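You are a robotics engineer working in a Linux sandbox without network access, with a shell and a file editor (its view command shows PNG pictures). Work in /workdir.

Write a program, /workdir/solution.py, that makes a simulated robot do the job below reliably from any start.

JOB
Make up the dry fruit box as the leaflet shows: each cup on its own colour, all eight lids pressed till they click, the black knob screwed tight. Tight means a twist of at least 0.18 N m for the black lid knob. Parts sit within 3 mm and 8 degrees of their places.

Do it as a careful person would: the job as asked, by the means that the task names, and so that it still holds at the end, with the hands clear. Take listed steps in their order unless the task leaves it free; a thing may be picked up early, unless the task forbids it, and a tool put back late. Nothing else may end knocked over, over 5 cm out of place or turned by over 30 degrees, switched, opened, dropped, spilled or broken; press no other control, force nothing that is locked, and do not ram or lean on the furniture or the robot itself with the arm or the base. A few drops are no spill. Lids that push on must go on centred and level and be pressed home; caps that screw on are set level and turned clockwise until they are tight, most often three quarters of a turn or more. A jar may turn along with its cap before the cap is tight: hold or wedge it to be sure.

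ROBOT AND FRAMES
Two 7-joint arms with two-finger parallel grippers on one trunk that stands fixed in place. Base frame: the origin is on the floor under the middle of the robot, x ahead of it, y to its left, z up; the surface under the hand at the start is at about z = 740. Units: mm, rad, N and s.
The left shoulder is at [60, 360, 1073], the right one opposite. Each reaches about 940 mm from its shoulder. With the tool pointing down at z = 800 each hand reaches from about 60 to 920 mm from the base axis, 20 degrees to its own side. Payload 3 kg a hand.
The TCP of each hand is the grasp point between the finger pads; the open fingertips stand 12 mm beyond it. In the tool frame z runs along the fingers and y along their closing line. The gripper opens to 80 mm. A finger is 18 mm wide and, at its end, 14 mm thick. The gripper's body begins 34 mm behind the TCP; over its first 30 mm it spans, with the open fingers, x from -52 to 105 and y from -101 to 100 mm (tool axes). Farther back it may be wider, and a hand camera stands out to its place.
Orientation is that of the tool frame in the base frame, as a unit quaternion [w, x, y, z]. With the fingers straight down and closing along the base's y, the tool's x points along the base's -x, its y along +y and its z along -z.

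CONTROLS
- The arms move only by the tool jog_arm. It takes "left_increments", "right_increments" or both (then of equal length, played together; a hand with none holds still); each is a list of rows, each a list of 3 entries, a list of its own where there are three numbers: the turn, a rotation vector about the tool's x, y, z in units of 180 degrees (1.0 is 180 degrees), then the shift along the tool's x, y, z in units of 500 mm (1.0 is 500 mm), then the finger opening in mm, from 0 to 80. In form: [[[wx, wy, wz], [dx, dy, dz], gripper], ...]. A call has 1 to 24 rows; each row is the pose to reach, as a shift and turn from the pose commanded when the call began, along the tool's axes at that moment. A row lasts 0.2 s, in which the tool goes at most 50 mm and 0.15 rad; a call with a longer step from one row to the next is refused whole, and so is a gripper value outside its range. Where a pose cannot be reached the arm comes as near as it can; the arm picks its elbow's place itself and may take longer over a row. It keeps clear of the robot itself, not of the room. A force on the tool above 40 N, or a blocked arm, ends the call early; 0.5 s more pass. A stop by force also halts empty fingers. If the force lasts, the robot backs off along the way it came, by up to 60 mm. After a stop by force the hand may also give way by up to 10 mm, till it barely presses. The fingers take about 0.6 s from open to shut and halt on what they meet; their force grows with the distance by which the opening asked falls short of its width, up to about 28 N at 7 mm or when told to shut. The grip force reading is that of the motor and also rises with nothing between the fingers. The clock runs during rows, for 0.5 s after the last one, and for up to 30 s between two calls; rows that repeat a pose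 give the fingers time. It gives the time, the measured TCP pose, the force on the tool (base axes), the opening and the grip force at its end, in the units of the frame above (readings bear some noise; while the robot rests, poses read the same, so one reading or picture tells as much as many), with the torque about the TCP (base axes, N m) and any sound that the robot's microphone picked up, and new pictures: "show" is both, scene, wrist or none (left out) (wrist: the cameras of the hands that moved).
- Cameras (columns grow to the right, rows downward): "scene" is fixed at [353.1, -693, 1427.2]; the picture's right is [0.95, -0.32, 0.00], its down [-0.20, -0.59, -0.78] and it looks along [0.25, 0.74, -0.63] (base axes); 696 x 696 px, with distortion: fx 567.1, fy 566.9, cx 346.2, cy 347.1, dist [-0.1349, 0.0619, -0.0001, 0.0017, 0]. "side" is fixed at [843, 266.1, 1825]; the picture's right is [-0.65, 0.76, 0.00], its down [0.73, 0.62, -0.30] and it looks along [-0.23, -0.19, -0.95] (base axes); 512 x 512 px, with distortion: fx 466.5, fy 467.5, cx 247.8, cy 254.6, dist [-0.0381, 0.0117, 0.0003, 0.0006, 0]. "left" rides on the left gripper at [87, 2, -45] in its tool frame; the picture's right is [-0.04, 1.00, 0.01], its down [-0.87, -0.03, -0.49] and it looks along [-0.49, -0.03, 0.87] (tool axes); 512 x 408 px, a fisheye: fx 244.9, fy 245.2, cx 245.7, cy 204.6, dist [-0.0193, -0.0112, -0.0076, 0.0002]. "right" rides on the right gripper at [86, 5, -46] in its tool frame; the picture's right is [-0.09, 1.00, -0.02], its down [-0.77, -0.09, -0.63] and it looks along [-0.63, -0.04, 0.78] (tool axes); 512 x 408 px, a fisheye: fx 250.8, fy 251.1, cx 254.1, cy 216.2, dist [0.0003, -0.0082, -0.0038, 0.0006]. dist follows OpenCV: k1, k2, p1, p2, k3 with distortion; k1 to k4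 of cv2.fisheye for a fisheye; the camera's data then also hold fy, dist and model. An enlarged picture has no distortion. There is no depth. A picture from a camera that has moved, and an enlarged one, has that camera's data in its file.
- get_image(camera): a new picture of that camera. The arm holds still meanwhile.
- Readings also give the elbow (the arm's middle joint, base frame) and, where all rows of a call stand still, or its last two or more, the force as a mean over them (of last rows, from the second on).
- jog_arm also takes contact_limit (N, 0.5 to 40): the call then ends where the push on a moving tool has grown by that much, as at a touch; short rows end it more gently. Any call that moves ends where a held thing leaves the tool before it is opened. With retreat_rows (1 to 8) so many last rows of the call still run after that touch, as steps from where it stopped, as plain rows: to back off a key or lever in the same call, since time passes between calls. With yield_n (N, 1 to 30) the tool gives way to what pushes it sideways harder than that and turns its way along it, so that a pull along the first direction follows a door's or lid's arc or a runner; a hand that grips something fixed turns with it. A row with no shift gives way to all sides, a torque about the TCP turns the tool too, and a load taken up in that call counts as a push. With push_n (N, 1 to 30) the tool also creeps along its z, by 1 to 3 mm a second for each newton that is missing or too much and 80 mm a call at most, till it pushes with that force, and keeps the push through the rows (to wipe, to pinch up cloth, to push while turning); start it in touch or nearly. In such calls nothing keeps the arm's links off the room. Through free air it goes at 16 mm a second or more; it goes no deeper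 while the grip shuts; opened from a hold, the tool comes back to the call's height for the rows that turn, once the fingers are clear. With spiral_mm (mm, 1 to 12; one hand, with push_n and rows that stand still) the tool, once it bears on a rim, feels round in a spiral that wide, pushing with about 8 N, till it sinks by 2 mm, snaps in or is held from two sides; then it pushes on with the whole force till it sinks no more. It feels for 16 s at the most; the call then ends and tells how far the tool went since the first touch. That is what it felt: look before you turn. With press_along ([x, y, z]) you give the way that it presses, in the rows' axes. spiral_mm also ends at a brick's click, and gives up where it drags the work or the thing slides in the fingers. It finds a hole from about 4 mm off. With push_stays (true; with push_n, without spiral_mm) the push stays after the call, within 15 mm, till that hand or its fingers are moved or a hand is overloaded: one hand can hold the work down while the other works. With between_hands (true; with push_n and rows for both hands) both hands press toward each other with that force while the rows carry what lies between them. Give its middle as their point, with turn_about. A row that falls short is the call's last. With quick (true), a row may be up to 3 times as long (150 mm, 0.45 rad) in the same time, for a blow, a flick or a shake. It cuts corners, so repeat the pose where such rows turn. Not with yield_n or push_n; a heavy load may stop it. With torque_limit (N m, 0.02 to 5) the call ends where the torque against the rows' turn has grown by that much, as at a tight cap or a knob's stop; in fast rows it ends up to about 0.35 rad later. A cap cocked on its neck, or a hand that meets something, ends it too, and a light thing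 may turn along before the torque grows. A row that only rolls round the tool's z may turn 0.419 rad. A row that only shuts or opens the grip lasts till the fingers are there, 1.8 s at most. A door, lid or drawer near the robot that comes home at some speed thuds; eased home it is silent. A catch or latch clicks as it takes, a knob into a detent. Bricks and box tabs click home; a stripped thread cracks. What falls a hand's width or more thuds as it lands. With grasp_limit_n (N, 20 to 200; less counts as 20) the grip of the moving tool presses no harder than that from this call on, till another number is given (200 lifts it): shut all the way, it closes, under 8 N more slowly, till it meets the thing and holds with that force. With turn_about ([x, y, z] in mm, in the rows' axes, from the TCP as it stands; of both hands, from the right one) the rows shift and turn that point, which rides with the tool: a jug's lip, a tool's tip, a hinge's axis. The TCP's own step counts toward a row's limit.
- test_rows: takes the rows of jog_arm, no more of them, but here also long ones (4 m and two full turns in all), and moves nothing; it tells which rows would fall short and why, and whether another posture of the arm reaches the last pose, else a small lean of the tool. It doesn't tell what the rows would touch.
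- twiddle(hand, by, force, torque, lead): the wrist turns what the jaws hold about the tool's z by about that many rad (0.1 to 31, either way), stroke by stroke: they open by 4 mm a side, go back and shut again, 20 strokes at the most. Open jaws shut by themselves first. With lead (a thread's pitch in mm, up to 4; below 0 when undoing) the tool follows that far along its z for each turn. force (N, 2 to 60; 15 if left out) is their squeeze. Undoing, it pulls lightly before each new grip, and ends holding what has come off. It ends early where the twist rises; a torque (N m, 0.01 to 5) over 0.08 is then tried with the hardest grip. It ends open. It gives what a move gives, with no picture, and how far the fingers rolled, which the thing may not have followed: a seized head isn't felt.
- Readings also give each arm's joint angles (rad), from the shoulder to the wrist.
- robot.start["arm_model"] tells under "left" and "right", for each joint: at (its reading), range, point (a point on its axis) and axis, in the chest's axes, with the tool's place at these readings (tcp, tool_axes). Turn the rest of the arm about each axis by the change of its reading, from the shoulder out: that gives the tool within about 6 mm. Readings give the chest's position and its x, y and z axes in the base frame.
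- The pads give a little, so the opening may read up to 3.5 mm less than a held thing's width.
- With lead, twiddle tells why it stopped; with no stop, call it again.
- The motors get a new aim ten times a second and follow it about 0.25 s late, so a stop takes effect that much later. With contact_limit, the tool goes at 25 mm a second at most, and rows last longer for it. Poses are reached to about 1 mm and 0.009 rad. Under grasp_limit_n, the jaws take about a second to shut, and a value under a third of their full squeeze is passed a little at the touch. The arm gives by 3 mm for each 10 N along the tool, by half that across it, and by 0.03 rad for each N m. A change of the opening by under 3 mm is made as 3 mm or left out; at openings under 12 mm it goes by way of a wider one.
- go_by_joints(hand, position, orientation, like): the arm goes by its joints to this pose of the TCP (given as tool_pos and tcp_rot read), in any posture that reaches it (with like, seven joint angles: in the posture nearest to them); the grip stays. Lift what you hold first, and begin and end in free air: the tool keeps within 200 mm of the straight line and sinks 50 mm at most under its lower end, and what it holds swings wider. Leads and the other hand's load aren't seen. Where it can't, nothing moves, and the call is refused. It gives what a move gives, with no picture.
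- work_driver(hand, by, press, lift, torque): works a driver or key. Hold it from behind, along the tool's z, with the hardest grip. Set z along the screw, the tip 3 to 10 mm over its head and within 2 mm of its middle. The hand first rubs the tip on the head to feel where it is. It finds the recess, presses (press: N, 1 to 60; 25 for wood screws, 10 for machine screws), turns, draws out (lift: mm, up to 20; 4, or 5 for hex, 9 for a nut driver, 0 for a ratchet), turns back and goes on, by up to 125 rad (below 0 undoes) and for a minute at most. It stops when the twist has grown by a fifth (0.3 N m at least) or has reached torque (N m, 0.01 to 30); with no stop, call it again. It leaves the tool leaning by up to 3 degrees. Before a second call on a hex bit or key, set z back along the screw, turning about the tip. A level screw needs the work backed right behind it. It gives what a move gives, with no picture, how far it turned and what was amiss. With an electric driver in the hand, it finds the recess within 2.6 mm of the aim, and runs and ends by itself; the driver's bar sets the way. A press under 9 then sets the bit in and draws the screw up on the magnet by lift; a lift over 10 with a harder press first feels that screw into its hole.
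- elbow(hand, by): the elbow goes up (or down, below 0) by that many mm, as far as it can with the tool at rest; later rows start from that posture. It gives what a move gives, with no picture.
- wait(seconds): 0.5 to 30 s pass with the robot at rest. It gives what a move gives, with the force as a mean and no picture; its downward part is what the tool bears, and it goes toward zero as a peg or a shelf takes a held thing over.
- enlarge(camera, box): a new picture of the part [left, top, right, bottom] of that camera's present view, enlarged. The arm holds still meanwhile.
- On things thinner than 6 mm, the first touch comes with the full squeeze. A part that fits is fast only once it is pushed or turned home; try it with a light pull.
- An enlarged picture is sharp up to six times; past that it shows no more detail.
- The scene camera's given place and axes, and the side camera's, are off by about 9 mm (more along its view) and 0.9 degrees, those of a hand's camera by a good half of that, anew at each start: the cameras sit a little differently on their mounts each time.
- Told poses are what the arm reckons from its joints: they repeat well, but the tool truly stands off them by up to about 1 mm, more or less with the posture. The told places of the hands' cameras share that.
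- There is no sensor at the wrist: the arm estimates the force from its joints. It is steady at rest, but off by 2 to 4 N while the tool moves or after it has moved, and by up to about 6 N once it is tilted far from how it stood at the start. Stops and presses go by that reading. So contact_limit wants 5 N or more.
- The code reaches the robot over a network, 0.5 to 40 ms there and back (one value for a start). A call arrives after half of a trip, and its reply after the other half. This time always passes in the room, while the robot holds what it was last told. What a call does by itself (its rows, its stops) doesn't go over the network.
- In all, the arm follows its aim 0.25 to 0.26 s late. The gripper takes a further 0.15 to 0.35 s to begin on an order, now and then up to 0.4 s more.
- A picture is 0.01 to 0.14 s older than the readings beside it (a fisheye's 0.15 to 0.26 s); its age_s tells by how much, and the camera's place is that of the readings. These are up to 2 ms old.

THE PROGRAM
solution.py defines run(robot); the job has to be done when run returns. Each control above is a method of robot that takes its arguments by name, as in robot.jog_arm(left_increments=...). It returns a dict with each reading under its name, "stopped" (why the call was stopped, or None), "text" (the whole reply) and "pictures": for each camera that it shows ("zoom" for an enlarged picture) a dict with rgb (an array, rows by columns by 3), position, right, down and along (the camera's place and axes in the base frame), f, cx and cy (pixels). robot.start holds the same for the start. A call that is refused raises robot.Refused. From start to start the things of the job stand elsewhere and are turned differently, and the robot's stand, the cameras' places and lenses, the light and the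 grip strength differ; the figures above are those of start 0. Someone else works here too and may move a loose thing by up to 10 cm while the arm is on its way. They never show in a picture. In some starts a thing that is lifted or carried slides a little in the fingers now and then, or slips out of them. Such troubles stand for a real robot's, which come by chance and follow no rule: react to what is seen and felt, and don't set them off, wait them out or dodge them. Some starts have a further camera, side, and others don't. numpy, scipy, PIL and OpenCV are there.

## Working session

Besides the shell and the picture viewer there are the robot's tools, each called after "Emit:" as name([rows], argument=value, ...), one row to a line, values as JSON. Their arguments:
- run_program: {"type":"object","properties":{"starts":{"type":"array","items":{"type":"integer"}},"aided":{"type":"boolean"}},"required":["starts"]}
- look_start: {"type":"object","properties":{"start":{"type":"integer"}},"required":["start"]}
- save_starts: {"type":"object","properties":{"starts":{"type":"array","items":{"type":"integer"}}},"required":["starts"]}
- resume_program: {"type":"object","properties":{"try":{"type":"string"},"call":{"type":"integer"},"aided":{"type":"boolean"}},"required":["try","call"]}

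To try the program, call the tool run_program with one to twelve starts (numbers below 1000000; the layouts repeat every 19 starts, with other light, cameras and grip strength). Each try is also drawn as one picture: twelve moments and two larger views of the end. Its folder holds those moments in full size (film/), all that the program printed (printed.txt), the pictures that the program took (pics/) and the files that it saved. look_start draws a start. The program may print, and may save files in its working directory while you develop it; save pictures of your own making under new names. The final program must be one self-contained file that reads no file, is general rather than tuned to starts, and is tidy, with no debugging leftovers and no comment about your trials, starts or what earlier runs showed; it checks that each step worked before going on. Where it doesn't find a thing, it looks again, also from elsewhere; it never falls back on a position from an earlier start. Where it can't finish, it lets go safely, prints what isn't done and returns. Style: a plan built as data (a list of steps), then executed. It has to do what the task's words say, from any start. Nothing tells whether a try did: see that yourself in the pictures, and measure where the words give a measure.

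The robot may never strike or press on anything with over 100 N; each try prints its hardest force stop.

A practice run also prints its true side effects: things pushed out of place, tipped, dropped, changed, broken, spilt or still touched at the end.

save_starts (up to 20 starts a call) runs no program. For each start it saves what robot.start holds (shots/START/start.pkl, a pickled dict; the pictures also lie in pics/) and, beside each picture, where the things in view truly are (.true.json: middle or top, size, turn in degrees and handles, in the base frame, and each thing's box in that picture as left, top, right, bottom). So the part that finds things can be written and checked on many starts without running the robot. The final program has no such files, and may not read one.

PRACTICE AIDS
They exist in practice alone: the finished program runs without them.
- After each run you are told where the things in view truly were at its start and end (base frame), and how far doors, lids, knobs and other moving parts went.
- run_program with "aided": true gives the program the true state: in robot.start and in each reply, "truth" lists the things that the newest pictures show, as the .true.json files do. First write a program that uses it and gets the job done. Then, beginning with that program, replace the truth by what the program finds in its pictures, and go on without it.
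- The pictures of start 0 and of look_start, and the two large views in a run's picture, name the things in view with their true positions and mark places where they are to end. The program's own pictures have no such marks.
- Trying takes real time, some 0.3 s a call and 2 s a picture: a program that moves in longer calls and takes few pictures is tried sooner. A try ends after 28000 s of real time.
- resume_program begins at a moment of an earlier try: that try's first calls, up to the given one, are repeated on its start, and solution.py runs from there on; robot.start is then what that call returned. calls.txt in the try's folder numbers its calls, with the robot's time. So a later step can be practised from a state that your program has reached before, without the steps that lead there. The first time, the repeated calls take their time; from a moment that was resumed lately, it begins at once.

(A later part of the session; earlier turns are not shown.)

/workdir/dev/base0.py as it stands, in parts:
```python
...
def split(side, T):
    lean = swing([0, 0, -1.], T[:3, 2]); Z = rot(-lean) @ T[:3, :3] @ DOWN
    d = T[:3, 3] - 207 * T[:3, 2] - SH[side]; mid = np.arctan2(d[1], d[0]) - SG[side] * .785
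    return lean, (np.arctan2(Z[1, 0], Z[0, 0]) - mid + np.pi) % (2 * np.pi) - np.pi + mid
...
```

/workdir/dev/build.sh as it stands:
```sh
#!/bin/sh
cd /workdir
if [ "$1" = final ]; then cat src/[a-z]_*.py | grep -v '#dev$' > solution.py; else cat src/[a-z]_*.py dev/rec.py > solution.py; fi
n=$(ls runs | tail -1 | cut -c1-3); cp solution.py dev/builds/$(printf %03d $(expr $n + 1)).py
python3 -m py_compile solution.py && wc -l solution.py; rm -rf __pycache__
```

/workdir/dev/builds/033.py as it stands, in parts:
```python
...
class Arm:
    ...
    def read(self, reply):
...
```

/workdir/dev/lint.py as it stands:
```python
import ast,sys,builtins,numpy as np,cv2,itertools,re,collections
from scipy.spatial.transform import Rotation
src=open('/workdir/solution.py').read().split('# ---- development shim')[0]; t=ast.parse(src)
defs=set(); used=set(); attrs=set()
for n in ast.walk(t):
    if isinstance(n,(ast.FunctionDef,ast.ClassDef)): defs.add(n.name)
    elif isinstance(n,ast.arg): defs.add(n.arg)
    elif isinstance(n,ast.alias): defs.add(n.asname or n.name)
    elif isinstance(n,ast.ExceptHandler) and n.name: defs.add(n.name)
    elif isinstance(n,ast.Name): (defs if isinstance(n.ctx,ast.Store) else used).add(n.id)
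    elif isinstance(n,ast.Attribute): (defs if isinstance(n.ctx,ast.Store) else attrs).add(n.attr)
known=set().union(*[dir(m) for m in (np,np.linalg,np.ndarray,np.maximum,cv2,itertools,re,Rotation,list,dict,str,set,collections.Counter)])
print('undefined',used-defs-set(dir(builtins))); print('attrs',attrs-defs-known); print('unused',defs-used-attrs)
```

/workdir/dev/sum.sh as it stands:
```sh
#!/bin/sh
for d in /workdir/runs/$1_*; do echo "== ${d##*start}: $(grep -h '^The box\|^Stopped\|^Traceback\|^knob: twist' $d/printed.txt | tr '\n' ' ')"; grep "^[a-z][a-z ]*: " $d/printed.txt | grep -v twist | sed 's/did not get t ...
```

Emit:
run_program(starts=[30026,30045,40001,39998,40012,40013,40006,40008,39999,40003])

```text
start 30026: the program ran to its end; ended at 985 s after 520 calls; force stops 0; side effects: none; picture: runs/033_start30026/film.png
truly, at the start (base frame, mm): red cashew cup middle [612.0, -334.0, 774.0], turned -6.0 degrees; blue almond cup middle [446.0, -395.0, 774.0], turned -165.0 degrees; yellow raisin cup middle [414.0, -283.0, 774.0], turned 158.0 degrees; purple pistachio cup middle [502.0, -229.0, 774.0], turned 39.0 degrees; orange cardamom cup middle [474.0, -299.0, 774.0], turned -13.0 degrees; green melon seed cup middle [352.0, -437.0, 774.0], turned 28.0 degrees; white date cup middle [528.0, -482.0, 774.0], turned 109.0 degrees; brass knob collar middle [353.0, -191.0, 763.0], turned 29.0 degrees; small clear cup lid middle [663.0, 10.0, 769.0], turned -39.0 degrees; small clear cup lid middle [597.0, 43.0, 769.0], turned 38.0 degrees; small clear cup lid middle [523.0, 285.0, 769.0], turned 12.0 degrees; small clear cup lid middle [497.0, 194.0, 769.0], turned 81.0 degrees; small clear cup lid middle [488.0,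 115.0, 769.0], turned 123.0 degrees; small clear cup lid middle [464.0, 9.0, 769.0], turned 51.0 degrees; small clear cup lid middle [323.0, -302.0, 769.0], turned -170.0 degrees; large window lid middle [639.0, 178.0, 773.0], turned 83.0 degrees
truly, at the end (base frame, mm): red cashew cup middle [584.0, -99.0, 777.0], turned -6.0 degrees; blue almond cup middle [638.0, -118.0, 777.0], turned -177.0 degrees; yellow raisin cup middle [594.0, -155.0, 777.0], turned 94.0 degrees; purple pistachio cup middle [540.0, -135.0, 777.0], turned 122.0 degrees; orange cardamom cup middle [530.0, -80.0, 777.0], turned -39.0 degrees; green melon seed cup middle [575.0, -42.0, 777.0], turned -37.0 degrees; white date cup middle [628.0, -63.0, 777.0], turned 159.0 degrees; brass knob collar middle [585.0, -99.0, 824.0], turned 31.0 degrees; small clear cup lid middle [584.0, -99.0, 799.0], turned -64.0 degrees; small clear cup lid middle [638.0, -118.0, 799.0], turned 118.0 degrees; small clear cup lid middle [575.0, -42.0, 799.0], turned -31.0 degrees; small clear cup lid middle [530.0, -80.0, 799.0], turned 99.0 degrees; small clear cup lid middle [540.0, -135.0, 799.0], turned 125.0 degrees; small clear cup lid middle [594.0, -155.0, 799.0], turned 29.0 degrees; small clear cup lid middle [628.0, -63.0, 799.0], turned -139.0 degrees; large window lid middle [584.0, -99.0, 822.0], turned 75.0 degrees

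start 30045: the program ran to its end; ended at 941 s after 456 calls; force stops 0; side effects: none; picture: runs/033_start30045/film.png
truly, at the start (base frame, mm): red cashew cup middle [612.0, -334.0, 774.0], turned -6.0 degrees; blue almond cup middle [446.0, -395.0, 774.0], turned -165.0 degrees; yellow raisin cup middle [414.0, -283.0, 774.0], turned 158.0 degrees; purple pistachio cup middle [502.0, -229.0, 774.0], turned 39.0 degrees; orange cardamom cup middle [475.0, -299.0, 774.0], turned -13.0 degrees; green melon seed cup middle [352.0, -437.0, 774.0], turned 28.0 degrees; white date cup middle [529.0, -482.0, 774.0], turned 109.0 degrees; brass knob collar middle [354.0, -191.0, 763.0], turned 29.0 degrees; small clear cup lid middle [663.0, 11.0, 769.0], turned -39.0 degrees; small clear cup lid middle [597.0, 43.0, 769.0], turned 38.0 degrees; small clear cup lid middle [523.0, 285.0, 769.0], turned 12.0 degrees; small clear cup lid middle [497.0, 195.0, 769.0], turned 81.0 degrees; small clear cup lid middle [488.0, 116.0, 769.0], turned 123.0 degrees; small clear cup lid middle [464.0, 10.0, 769.0], turned 51.0 degrees; small clear cup lid middle [323.0, -302.0, 769.0], turned -170.0 degrees; large window lid middle [639.0, 178.0, 773.0], turned 83.0 degrees
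truly, at the end (base frame, mm): red cashew cup middle [591.0, -102.0, 777.0], turned -7.0 degrees; blue almond cup middle [643.0, -127.0, 777.0], turned 162.0 degrees; yellow raisin cup middle [596.0, -159.0, 777.0], turned 88.0 degrees; purple pistachio cup middle [544.0, -134.0, 777.0], turned 142.0 degrees; orange cardamom cup middle [539.0, -77.0, 777.0], turned -40.0 degrees; green melon seed cup middle [587.0, -45.0, 777.0], turned -40.0 degrees; white date cup middle [638.0, -70.0, 777.0], turned 142.0 degrees; brass knob collar middle [591.0, -102.0, 824.0], turned 38.0 degrees; small clear cup lid middle [591.0, -102.0, 799.0], turned -66.0 degrees; small clear cup lid middle [643.0, -127.0, 799.0], turned 109.0 degrees; small clear cup lid middle [587.0, -45.0, 799.0], turned -38.0 degrees; small clear cup lid middle [539.0, -77.0, 799.0], turned 92.0 degrees; small clear cup lid middle [544.0, -134.0, 799.0], turned 133.0 degrees; small clear cup lid middle [596.0, -159.0, 799.0], turned 7.0 degrees; small clear cup lid middle [638.0, -70.0, 799.0], turned -146.0 degrees; large window lid middle [591.0, -102.0, 822.0], turned 66.0 degrees

start 40001: the program ran to its end; ended at 945 s after 541 calls; force stops 0; side effects: none; picture: runs/033_start40001/film.png
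truly, at the start (base frame, mm): red cashew cup middle [612.0, -334.0, 774.0], turned -6.0 degrees; blue almond cup middle [446.0, -395.0, 774.0], turned -165.0 degrees; yellow raisin cup middle [414.0, -283.0, 774.0], turned 158.0 degrees; purple pistachio cup middle [502.0, -229.0, 774.0], turned 39.0 degrees; orange cardamom cup middle [475.0, -299.0, 774.0], turned -13.0 degrees; green melon seed cup middle [352.0, -437.0, 774.0], turned 28.0 degrees; white date cup middle [529.0, -482.0, 774.0], turned 109.0 degrees; brass knob collar middle [354.0, -191.0, 763.0], turned 29.0 degrees; small clear cup lid middle [663.0, 11.0, 769.0], turned -39.0 degrees; small clear cup lid middle [597.0, 43.0, 769.0], turned 38.0 degrees; small clear cup lid middle [523.0, 285.0, 769.0], turned 12.0 degrees; small clear cup lid middle [497.0, 195.0, 769.0], turned 81.0 degrees; small clear cup lid middle [488.0, 116.0, 769.0], turned 123.0 degrees; small clear cup lid middle [464.0, 10.0, 769.0], turned 51.0 degrees; small clear cup lid middle [323.0, -302.0, 769.0], turned -170.0 degrees; large window lid middle [639.0, 178.0, 773.0], turned 83.0 degrees
truly, at the end (base frame, mm): red cashew cup middle [586.0, -98.0, 777.0], turned -2.0 degrees; blue almond cup middle [641.0, -116.0, 777.0], turned 171.0 degrees; yellow raisin cup middle [599.0, -155.0, 777.0], turned 98.0 degrees; purple pistachio cup middle [544.0, -138.0, 777.0], turned 125.0 degrees; orange cardamom cup middle [532.0, -83.0, 777.0], turned -35.0 degrees; green melon seed cup middle [573.0, -43.0, 777.0], turned -32.0 degrees; white date cup middle [628.0, -60.0, 777.0], turned 161.0 degrees; brass knob collar middle [586.0, -99.0, 824.0], turned 36.0 degrees; small clear cup lid middle [586.0, -98.0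, 799.0], turned -61.0 degrees; small clear cup lid middle [641.0, -116.0, 799.0], turned 120.0 degrees; small clear cup lid middle [573.0, -43.0, 799.0], turned -28.0 degrees; small clear cup lid middle [532.0, -83.0, 799.0], turned 103.0 degrees; small clear cup lid middle [544.0, -138.0, 799.0], turned 129.0 degrees; small clear cup lid middle [599.0, -155.0, 799.0], turned 33.0 degrees; small clear cup lid middle [628.0, -60.0, 799.0], turned -137.0 degrees; large window lid middle [586.0, -99.0, 822.0], turned 79.0 degrees

start 39998: the program ran to its end; ended at 839 s after 431 calls; force stops 0; side effects: none; picture: runs/033_start39998/film.png
truly, at the start (base frame, mm): red cashew cup middle [717.0, -178.0, 762.0], turned 136.0 degrees; blue almond cup middle [372.0, 467.0, 762.0], turned -99.0 degrees; yellow raisin cup middle [511.0, -274.0, 762.0], turned 118.0 degrees; purple pistachio cup middle [440.0, -146.0, 762.0], turned 69.0 degrees; orange cardamom cup middle [582.0, -145.0, 762.0], turned 152.0 degrees; green melon seed cup middle [417.0, 43.0, 762.0], turned -49.0 degrees; white date cup middle [653.0, -136.0, 762.0], turned -91.0 degrees; brass knob collar middle [434.0, -314.0, 746.0], turned 88.0 degrees; small clear cup lid middle [602.0, 278.0, 757.0], turned -1.0 degrees; small clear cup lid middle [530.0, 271.0, 757.0], turned -121.0 degrees; small clear cup lid middle [601.0, -236.0, 757.0], turned -46.0 degrees; small clear cup lid middle [394.0, 339.0, 757.0], turned 37.0 degrees; small clear cup lid middle [443.0, 270.0, 757.0], turned 109.0 degrees; small clear cup lid middle [426.0, 198.0, 757.0], turned -10.0 degrees; small clear cup lid middle [620.0, -26.0, 757.0], turned -34.0 degrees; large window lid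 middle [546.0, 423.0, 761.0], turned 157.0 degrees
truly, at the end (base frame, mm): red cashew cup middle [571.0, 116.0, 766.0], turned 144.0 degrees; blue almond cup middle [634.0, 124.0, 766.0], turned 10.0 degrees; yellow raisin cup middle [610.0, 65.0, 766.0], turned 82.0 degrees; purple pistachio cup middle [546.0, 58.0, 766.0], turned 121.0 degrees; orange cardamom cup middle [508.0, 110.0, 766.0], turned 144.0 degrees; green melon seed cup middle [534.0, 167.0, 766.0], turned -101.0 degrees; white date cup middle [597.0, 176.0, 766.0], turned -10.0 degrees; brass knob collar middle [572.0, 116.0, 818.0], turned 171.0 degrees; small clear cup lid middle [546.0, 58.0, 790.0], turned -28.0 degrees; small clear cup lid middle [634.0, 124.0, 790.0], turned -53.0 degrees; small clear cup lid middle [534.0, 167.0, 790.0], turned -59.0 degrees; small clear cup lid middle [597.0, 176.0, 790.0], turned 34.0 degrees; small clear cup lid middle [508.0, 110.0, 790.0], turned 137.0 degrees; small clear cup lid middle [610.0, 65.0, 790.0], turned -17.0 degrees; small clear cup lid middle [571.0, 116.0, 790.0], turned -126.0 degrees; large window lid middle [572.0, 117.0, 815.0], turned 153.0 degrees

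start 40012: the program ran to its end; ended at 975 s after 452 calls; force stops 0; side effects: none; picture: runs/033_start40012/film.png
truly, at the start (base frame, mm): red cashew cup middle [711.0, -537.0, 768.0], turned 10.0 degrees; blue almond cup middle [804.0, -363.0, 768.0], turned 165.0 degrees; yellow raisin cup middle [588.0, -248.0, 768.0], turned 16.0 degrees; purple pistachio cup middle [507.0, -377.0, 768.0], turned -35.0 degrees; orange cardamom cup middle [805.0, -439.0, 765.0], turned -5.0 degrees; green melon seed cup middle [659.0, -348.0, 768.0], turned -135.0 degrees; white date cup middle [594.0, -521.0, 768.0], turned 170.0 degrees; brass knob collar middle [576.0, -180.0, 757.0], turned 160.0 degrees; small clear cup lid middle [831.0, -4.0, 763.0], turned 137.0 degrees; small clear cup lid middle [755.0, 10.0, 763.0], turned -98.0 degrees; small clear cup lid middle [617.0, 256.0, 762.0], turned 81.0 degrees; small clear cup lid middle [644.0, 149.0, 763.0], turned 170.0 degrees; small clear cup lid middle [639.0, 57.0, 763.0], turned 10.0 degrees; small clear cup lid middle [625.0, -21.0, 763.0], turned 70.0 degrees; small clear cup lid middle [536.0, -97.0, 761.0], turned 170.0 degrees; large window lid middle [819.0, 156.0, 768.0], turned 14.0 degrees
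truly, at the end (base frame, mm): red cashew cup middle [740.0, -135.0, 772.0], turned 13.0 degrees; blue almond cup middle [804.0, -149.0, 772.0], turned -160.0 degrees; yellow raisin cup middle [759.0, -197.0, 772.0], turned 107.0 degrees; purple pistachio cup middle [695.0, -182.0, 772.0], turned -2.0 degrees; orange cardamom cup middle [675.0, -120.0, 772.0], turned 169.0 degrees; green melon seed cup middle [720.0, -72.0, 772.0], turned -24.0 degrees; white date cup middle [784.0, -86.0, 772.0], turned -133.0 degrees; brass knob collar middle [739.0, -134.0, 826.0], turned 145.0 degrees; small clear cup lid middle [759.0, -197.0, 797.0], turned 84.0 degrees; small clear cup lid middle [740.0, -135.0, 797.0], turned -21.0 degrees; small clear cup lid middle [720.0, -72.0, 797.0], turned -113.0 degrees; small clear cup lid middle [784.0, -86.0, 797.0], turned 169.0 degrees; small clear cup lid middle [675.0, -120.0, 797.0], turned 31.0 degrees; small clear cup lid middle [804.0, -149.0, 797.0], turned 86.0 degrees; small clear cup lid middle [695.0, -182.0, 797.0], turned -176.0 degrees; large window lid middle [739.0, -134.0, 823.0], turned -45.0 degrees

start 40013: the program ran to its end; ended at 841 s after 414 calls; force stops 0; side effects: none; picture: runs/033_start40013/film.png
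truly, at the start (base frame, mm): red cashew cup middle [496.0, -35.0, 764.0], turned 29.0 degrees; blue almond cup middle [595.0, 0.0, 764.0], turned -41.0 degrees; yellow raisin cup middle [617.0, -86.0, 764.0], turned 105.0 degrees; purple pistachio cup middle [530.0, -171.0, 764.0], turned -34.0 degrees; orange cardamom cup middle [805.0, -236.0, 759.0], turned 156.0 degrees; green melon seed cup middle [702.0, -46.0, 764.0], turned 115.0 degrees; white date cup middle [651.0, -210.0, 764.0], turned 140.0 degrees; brass knob collar middle [428.0, -55.0, 754.0], turned -101.0 degrees; small clear cup lid middle [627.0, 252.0, 760.0], turned 84.0 degrees; small clear cup lid middle [541.0, 263.0, 760.0], turned -45.0 degrees; small clear cup lid middle [284.0, 465.0, 754.0], turned 58.0 degrees; small clear cup lid middle [411.0, 324.0, 760.0], turned -95.0 degrees; small clear cup lid middle [410.0, 253.0, 760.0], turned -110.0 degrees; small clear cup lid middle [424.0, 186.0, 760.0], turned -74.0 degrees; small clear cup lid middle [425.0, 109.0, 760.0], turned 140.0 degrees; large window lid middle [547.0, 400.0, 764.0], turned -93.0 degrees
truly, at the end (base frame, mm): red cashew cup middle [586.0, 129.0, 768.0], turned 26.0 degrees; blue almond cup middle [642.0, 143.0, 768.0], turned -96.0 degrees; yellow raisin cup middle [625.0, 88.0, 768.0], turned 55.0 degrees; purple pistachio cup middle [569.0, 75.0, 768.0], turned 20.0 degrees; orange cardamom cup middle [530.0, 116.0, 768.0], turned -18.0 degrees; green melon seed cup middle [547.0, 172.0, 768.0], turned -118.0 degrees; white date cup middle [603.0, 184.0, 768.0], turned -101.0 degrees; brass knob collar middle [587.0, 129.0, 815.0], turned -106.0 degrees; small clear cup lid middle [586.0, 129.0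, 790.0], turned 40.0 degrees; small clear cup lid middle [642.0, 143.0, 790.0], turned -4.0 degrees; small clear cup lid middle [547.0, 172.0, 790.0], turned 34.0 degrees; small clear cup lid middle [603.0, 184.0, 790.0], turned -63.0 degrees; small clear cup lid middle [530.0, 116.0, 790.0], turned -120.0 degrees; small clear cup lid middle [569.0, 75.0, 790.0], turned -40.0 degrees; small clear cup lid middle [625.0, 88.0, 790.0], turned 116.0 degrees; large window lid middle [586.0, 129.0, 812.0], turned -87.0 degrees

start 40006: the program ran to its end; ended at 807 s after 401 calls; force stops 0; side effects: none; picture: runs/033_start40006/film.png
truly, at the start (base frame, mm): red cashew cup middle [731.0, -198.0, 763.0], turned 175.0 degrees; blue almond cup middle [551.0, 75.0, 763.0], turned -55.0 degrees; yellow raisin cup middle [690.0, 137.0, 763.0], turned 79.0 degrees; purple pistachio cup middle [766.0, 107.0, 763.0], turned -69.0 degrees; orange cardamom cup middle [555.0, -296.0, 763.0], turned 55.0 degrees; green melon seed cup middle [585.0, 234.0, 763.0], turned 114.0 degrees; white date cup middle [523.0, -190.0, 763.0], turned 3.0 degrees; brass knob collar middle [527.0, -84.0, 752.0], turned 95.0 degrees; small clear cup lid middle [595.0, -399.0, 758.0], turned 144.0 degrees; small clear cup lid middle [555.0, -15.0, 758.0], turned 125.0 degrees; small clear cup lid middle [555.0, 320.0, 758.0], turned 66.0 degrees; small clear cup lid middle [690.0, -375.0, 758.0], turned 151.0 degrees; small clear cup lid middle [592.0, 142.0, 758.0], turned -122.0 degrees; small clear cup lid middle [787.0, -360.0, 758.0], turned 47.0 degrees; small clear cup lid middle [679.0, -255.0, 758.0], turned -117.0 degrees; large window lid middle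 [750.0, 262.0, 762.0], turned 116.0 degrees
truly, at the end (base frame, mm): red cashew cup middle [723.0, -31.0, 766.0], turned -152.0 degrees; blue almond cup middle [784.0, -35.0, 766.0], turned -54.0 degrees; yellow raisin cup middle [750.0, -86.0, 766.0], turned 27.0 degrees; purple pistachio cup middle [689.0, -81.0, 766.0], turned -60.0 degrees; orange cardamom cup middle [662.0, -26.0, 766.0], turned 47.0 degrees; green melon seed cup middle [697.0, 25.0, 766.0], turned 51.0 degrees; white date cup middle [758.0, 20.0, 766.0], turned 77.0 degrees; brass knob collar middle [723.0, -30.0, 816.0], turned 98.0 degrees; small clear cup lid middle [758.0, 20.0, 789.0], turned 176.0 degrees; small clear cup lid middle [723.0, -31.0, 789.0], turned 124.0 degrees; small clear cup lid middle [697.0, 25.0, 789.0], turned 37.0 degrees; small clear cup lid middle [662.0, -26.0, 789.0], turned 156.0 degrees; small clear cup lid middle [784.0, -35.0, 789.0], turned -118.0 degrees; small clear cup lid middle [689.0, -81.0, 789.0], turned 77.0 degrees; small clear cup lid middle [750.0, -86.0, 789.0], turned -153.0 degrees; large window lid middle [723.0, -30.0, 814.0], turned 122.0 degrees

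start 40008: the program ran to its end; ended at 790 s after 397 calls; force stops 0; side effects: none; picture: runs/033_start40008/film.png
truly, at the start (base frame, mm): red cashew cup middle [625.0, -288.0, 768.0], turned 10.0 degrees; blue almond cup middle [727.0, -24.0, 768.0], turned 123.0 degrees; yellow raisin cup middle [543.0, -140.0, 768.0], turned 70.0 degrees; purple pistachio cup middle [529.0, -73.0, 768.0], turned 40.0 degrees; orange cardamom cup middle [752.0, -240.0, 768.0], turned 132.0 degrees; green melon seed cup middle [600.0, -51.0, 768.0], turned -88.0 degrees; white date cup middle [641.0, -223.0, 768.0], turned -48.0 degrees; brass knob collar middle [475.0, -180.0, 757.0], turned 22.0 degrees; small clear cup lid middle [664.0, 262.0, 763.0], turned 18.0 degrees; small clear cup lid middle [568.0, 258.0, 763.0], turned -63.0 degrees; small clear cup lid middle [345.0, 514.0, 758.0], turned -163.0 degrees; small clear cup lid middle [451.0, 376.0, 763.0], turned 154.0 degrees; small clear cup lid middle [448.0, 294.0, 763.0], turned -6.0 degrees; small clear cup lid middle [482.0, 175.0, 763.0], turned 112.0 degrees; small clear cup lid middle [447.0, 100.0, 763.0], turned 144.0 degrees; large window lid middle [582.0, 443.0, 768.0], turned -170.0 degrees
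truly, at the end (base frame, mm): red cashew cup middle [618.0, 124.0, 772.0], turned -21.0 degrees; blue almond cup middle [680.0, 130.0, 772.0], turned 136.0 degrees; yellow raisin cup middle [655.0, 74.0, 772.0], turned 41.0 degrees; purple pistachio cup middle [593.0, 68.0, 772.0], turned 89.0 degrees; orange cardamom cup middle [557.0, 117.0, 772.0], turned 133.0 degrees; green melon seed cup middle [584.0, 174.0, 772.0], turned -140.0 degrees; white date cup middle [644.0, 180.0, 772.0], turned 18.0 degrees; brass knob collar middle [619.0, 124.0, 822.0], turned 18.0 degrees; small clear cup lid middle [655.0, 74.0, 795.0], turned 134.0 degrees; small clear cup lid middle [618.0, 124.0, 795.0], turned -8.0 degrees; small clear cup lid middle [584.0, 174.0, 795.0], turned -129.0 degrees; small clear cup lid middle [644.0, 180.0, 795.0], turned -174.0 degrees; small clear cup lid middle [557.0, 117.0, 795.0], turned 6.0 degrees; small clear cup lid middle [680.0, 130.0, 795.0], turned 122.0 degrees; small clear cup lid middle [593.0, 68.0, 795.0], turned 171.0 degrees; large window lid middle [619.0, 124.0, 819.0], turned -175.0 degrees

start 39999: the program ran to its end; ended at 789 s after 391 calls; force stops 0; side effects: none; picture: runs/033_start39999/film.png
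truly, at the start (base frame, mm): red cashew cup middle [548.0, -335.0, 766.0], turned 160.0 degrees; blue almond cup middle [726.0, 205.0, 766.0], turned 25.0 degrees; yellow raisin cup middle [464.0, 68.0, 766.0], turned 103.0 degrees; purple pistachio cup middle [528.0, -70.0, 766.0], turned 148.0 degrees; orange cardamom cup middle [568.0, -282.0, 766.0], turned 145.0 degrees; green melon seed cup middle [554.0, 274.0, 766.0], turned -150.0 degrees; white date cup middle [496.0, -190.0, 766.0], turned 114.0 degrees; brass knob collar middle [432.0, -129.0, 755.0], turned 79.0 degrees; small clear cup lid middle [679.0, -146.0, 761.0], turned 165.0 degrees; small clear cup lid middle [656.0, 200.0, 761.0], turned 124.0 degrees; small clear cup lid middle [519.0, 470.0, 761.0], turned -88.0 degrees; small clear cup lid middle [556.0, 365.0, 761.0], turned -115.0 degrees; small clear cup lid middle [571.0, -167.0, 761.0], turned 19.0 degrees; small clear cup lid middle [713.0, -311.0, 761.0], turned -153.0 degrees; small clear cup lid middle [543.0, 148.0, 761.0], turned -2.0 degrees; large window lid middle [698.0, 349.0, 765.0], turned 95.0 degrees
truly, at the end (base frame, mm): red cashew cup middle [653.0, 60.0, 769.0], turned 127.0 degrees; blue almond cup middle [710.0, 50.0, 769.0], turned 13.0 degrees; yellow raisin cup middle [674.0, 5.0, 769.0], turned 27.0 degrees; purple pistachio cup middle [617.0, 15.0, 769.0], turned 163.0 degrees; orange cardamom cup middle [597.0, 69.0, 769.0], turned 126.0 degrees; green melon seed cup middle [633.0, 114.0, 769.0], turned 146.0 degrees; white date cup middle [690.0, 104.0, 769.0], turned -5.0 degrees; brass knob collar middle [653.0, 59.0, 816.0], turned 81.0 degrees; small clear cup lid middle [674.0, 5.0, 791.0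], turned 118.0 degrees; small clear cup lid middle [710.0, 50.0, 791.0], turned -155.0 degrees; small clear cup lid middle [633.0, 114.0, 791.0], turned -128.0 degrees; small clear cup lid middle [597.0, 69.0, 791.0], turned -139.0 degrees; small clear cup lid middle [617.0, 15.0, 791.0], turned 43.0 degrees; small clear cup lid middle [690.0, 104.0, 791.0], turned -128.0 degrees; small clear cup lid middle [653.0, 60.0, 791.0], turned 19.0 degrees; large window lid middle [653.0, 59.0, 814.0], turned 88.0 degrees

start 40003: the program ran to its end; ended at 803 s after 397 calls; force stops 0; side effects: none; picture: runs/033_start40003/film.png
truly, at the start (base frame, mm): red cashew cup middle [603.0, -212.0, 765.0], turned -70.0 degrees; blue almond cup middle [690.0, -275.0, 765.0], turned 64.0 degrees; yellow raisin cup middle [482.0, -343.0, 765.0], turned -26.0 degrees; purple pistachio cup middle [499.0, -210.0, 765.0], turned -165.0 degrees; orange cardamom cup middle [688.0, -465.0, 765.0], turned -42.0 degrees; green melon seed cup middle [610.0, -303.0, 765.0], turned -151.0 degrees; white date cup middle [576.0, -383.0, 765.0], turned 148.0 degrees; brass knob collar middle [423.0, -131.0, 749.0], turned -105.0 degrees; small clear cup lid middle [716.0, 62.0, 760.0], turned 138.0 degrees; small clear cup lid middle [632.0, 69.0, 760.0], turned -74.0 degrees; small clear cup lid middle [523.0, 268.0, 760.0], turned -134.0 degrees; small clear cup lid middle [523.0, 188.0, 760.0], turned 57.0 degrees; small clear cup lid middle [531.0, 114.0, 760.0], turned -57.0 degrees; small clear cup lid middle [496.0, 10.0, 760.0], turned 52.0 degrees; small clear cup lid middle [479.0, -84.0, 760.0], turned 118.0 degrees; large window lid middle [683.0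, 209.0, 765.0], turned -142.0 degrees
truly, at the end (base frame, mm): red cashew cup middle [641.0, -77.0, 769.0], turned -130.0 degrees; blue almond cup middle [704.0, -83.0, 769.0], turned 74.0 degrees; yellow raisin cup middle [667.0, -135.0, 769.0], turned 80.0 degrees; purple pistachio cup middle [604.0, -129.0, 769.0], turned -123.0 degrees; orange cardamom cup middle [578.0, -71.0, 769.0], turned -65.0 degrees; green melon seed cup middle [615.0, -19.0, 769.0], turned -47.0 degrees; white date cup middle [678.0, -25.0, 769.0], turned -152.0 degrees; brass knob collar middle [641.0, -77.0, 821.0], turned -100.0 degrees; small clear cup lid middle [667.0, -135.0, 793.0], turned -137.0 degrees; small clear cup lid middle [641.0, -77.0, 793.0], turned -1.0 degrees; small clear cup lid middle [615.0, -19.0, 793.0], turned -174.0 degrees; small clear cup lid middle [678.0, -25.0, 793.0], turned 72.0 degrees; small clear cup lid middle [578.0, -71.0, 793.0], turned -62.0 degrees; small clear cup lid middle [604.0, -129.0, 793.0], turned 91.0 degrees; small clear cup lid middle [704.0, -83.0, 793.0], turned 109.0 degrees; large window lid middle [641.0, -77.0, 818.0], turned -148.0 degrees
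```

```bash
cd /workdir; dev/sum.sh 033; grep -c "out of reach" runs/033_*/printed.txt | cut -d/ -f2- | tr '\n' ' '
```

```text
== 30026: knob: twist 0.43 N m The box is made up. 
== 30045: knob: twist 0.46 N m The box is made up. 
purple cup: the right hand : stopped in row 5 (right hand): the held thing left the tool
window lid: it is no longer where it was
== 39998: knob: twist 0.45 N m The box is made up. 
white cup: it is no longer where it was
knob: the right hand : stopped in row 14 (right hand): the held thing left the tool
== 39999: knob: twist 0.38 N m The box is made up. 
== 40001: knob: twist 0.29 N m The box is made up. 
== 40003: knob: twist 0.42 N m The box is made up. 
== 40006: knob: twist 0.29 N m The box is made up. 
== 40008: knob: twist 0.37 N m The box is made up. 
== 40012: knob: twist 0.46 N m The box is made up. 
purple cup: the right hand : stopped in row 3 (right hand): the held thing left the tool
== 40013: knob: twist 0.30 N m The box is made up. 
green cup: it did not come up with the hand
033_start30026/printed.txt:0 033_start30045/printed.txt:0 033_start39998/printed.txt:0 033_start39999/printed.txt:0 033_start40001/printed.txt:0 033_start40003/printed.txt:0 033_start40006/printed.txt:0 033_start40008/printed.txt:0 033_start40012/printed.txt:0 033_start40013/printed.txt:0 
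```

```bash
cd /workdir; grep "^STEP\|^track box\|^route\|push_n': [268]" runs/033_start30045/printed.txt | sed -e 's/ gaps//' -e 's/ Tz.*w / /' -e "s/'//g" | cut -c1-120 | uniq | head -75 | awk '/^STEP/{printf "\n%s:",$0; next} /^route/{printf " [%s p%s]",$2,$(NF-2); next} /^track/{sub("track box",""); printf " T%s",$0; next} {match($0,/F \[[^]]*\]/); printf " %s%s",substr($0,RSTART,RLENGTH),($0~/spiral/?" spiral":"")}'; echo; python3 - <<'EOF'
import glob,re,numpy as np
o=[]
for p in sorted(glob.glob('runs/0[23]*/printed.txt')):
    m=[[*map(float,a.split()),float(b)] for a,b,c in re.findall(r'^track box \[(.*?)\] (\S+) (\S+)',open(p).read(),re.M) if float(c)>.5]
    if m: s=np.sum(m,0); o.append((round(abs(s[3]),1),round(np.hypot(*s[:2])),p[5:-12]))
print(len(o),[(float(a),b,c) for a,b,c in sorted(o)[-6:]],max(x[1] for x in o))
EOF
```

```text
STEP red cup: [right p0] T [ 0.9  0.4 -0. ] -0.1 0.97 F [-1.8, 2.9, 3.9] spiral T [ 3.7 -0.1 -0.1] -5.1 0.93
STEP lid of the red cup: [left p0.12] T [0.5 0.1 1.4] -0.6 0.93 F [-8.7, 5.7, 28.4]
STEP blue cup: [right p0] T [ 0.9 -0.3 -2. ] 0.6 0.9 T [-0.4 -0.1 -0.1] 0.1 0.9
STEP yellow cup: [left p-0.25] T [-0.1 -0.   0. ] -0.6 0.95 T [ 0.9 -1.1 -0.4] 0.6 0.97
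STEP lid of the blue cup: [left p0] T [ 0.7  1.5 -0.5] -0.1 0.94 F [-8.2, 7.8, 27.3]
STEP lid of the yellow cup: [left p0] T [ 0.6 -1.3 -0.7] 0.0 0.86 F [-4.6, 6.8, 28.6]
STEP purple cup: [right p0.25] [left p0.25] T [ 1.6 -1.1 -0.8] 0.1 0.87 F [-4.3, -0.3, 5.6] spiral T [ 5.8  0.3 -0.8] -4.0 0.86
STEP orange cup: [right p0.25] T [-0.2 -0.9  1.3] 0.4 0.84 F [0.3, 3.0, 2.7] spiral T [ 0.8 -2.2 -0.7] -2.0 0.88
STEP lid of the purple cup: [left p0] T [ 1.5  0.5 -0.2] -0.2 0.86 F [-6.5, 8.1, 26.7]
STEP lid of the orange cup: [left p0] T [ 1.3 -0.8 -1.2] 0.2 0.83 F [-8.3, 9.3, 26.9]
STEP white cup: [right p-0.12] T [ 0.5  1.  -0.3] 0.2 0.92 T [ 1.6 -0.   0.2] -0.1 0.8
STEP green cup: [right p0.25] T [-1.4 -0.9 -0.4] -0.4 0.8 T [ 0.3 -1.2 -0.5] -0.3 0.88
STEP lid of the white cup: [left p0] T [ 1.4  1.7 -0.2] 0.0 0.88 F [-8.0, 7.0, 26.7]
STEP lid of the green cup: [left p0] T [-0.4 -1.4 -1. ] -0.5 0.85 F [-9.0, 7.4, 27.2]
STEP window lid: [left p0] [left p0] T [ 1.9  0.4 -0.8] 0.0 0.66 F [-6.0, 8.1, 24.6]
STEP collar: [left p0] T [ 0.5 -0.5  1.6] 0.1 0.96 T [ 0.  -0.4  0.6] 0.1 0.91
STEP knob: [right p2.78] [left p1.5707963267948966] [left p-0.42] [left p0] T [0.1 0.4 0.2] 0.1 0.96
54 [(4.5, 12, '023_start128'), (4.7, 10, '020_start118'), (6.4, 14, '028_start2012'), (6.6, 11, '028_start2006'), (7.8, 13, '025_start149'), (11.5, 24, '033_start30045')] 24
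```

```bash
cd /workdir; dev/build.sh final; python3 dev/lint.py; cp solution.py dev/final_034.py; grep -n "print(\|open(\|#dev\|truth\|pickle" solution.py | cut -c1-140; awk 'length>130' solution.py | wc -l
```

```text
1645 solution.py
undefined set()
attrs {'jog_arm', 'Refused', 'enlarge', 'get_image'}
unused {'__init__', 'screw_on', 'click_on', '__str__', '_', 'slip_on', 'run', 'set_in'}
1554:        print(f"knob: twist {twist:.2f} N m")
1627:                print(f"{name}: {trouble}")
1640:        print("The box is made up.")
1642:        print(f"Stopped: {trouble}. Not done: {', '.join(map(str, steps))}.")
0
```

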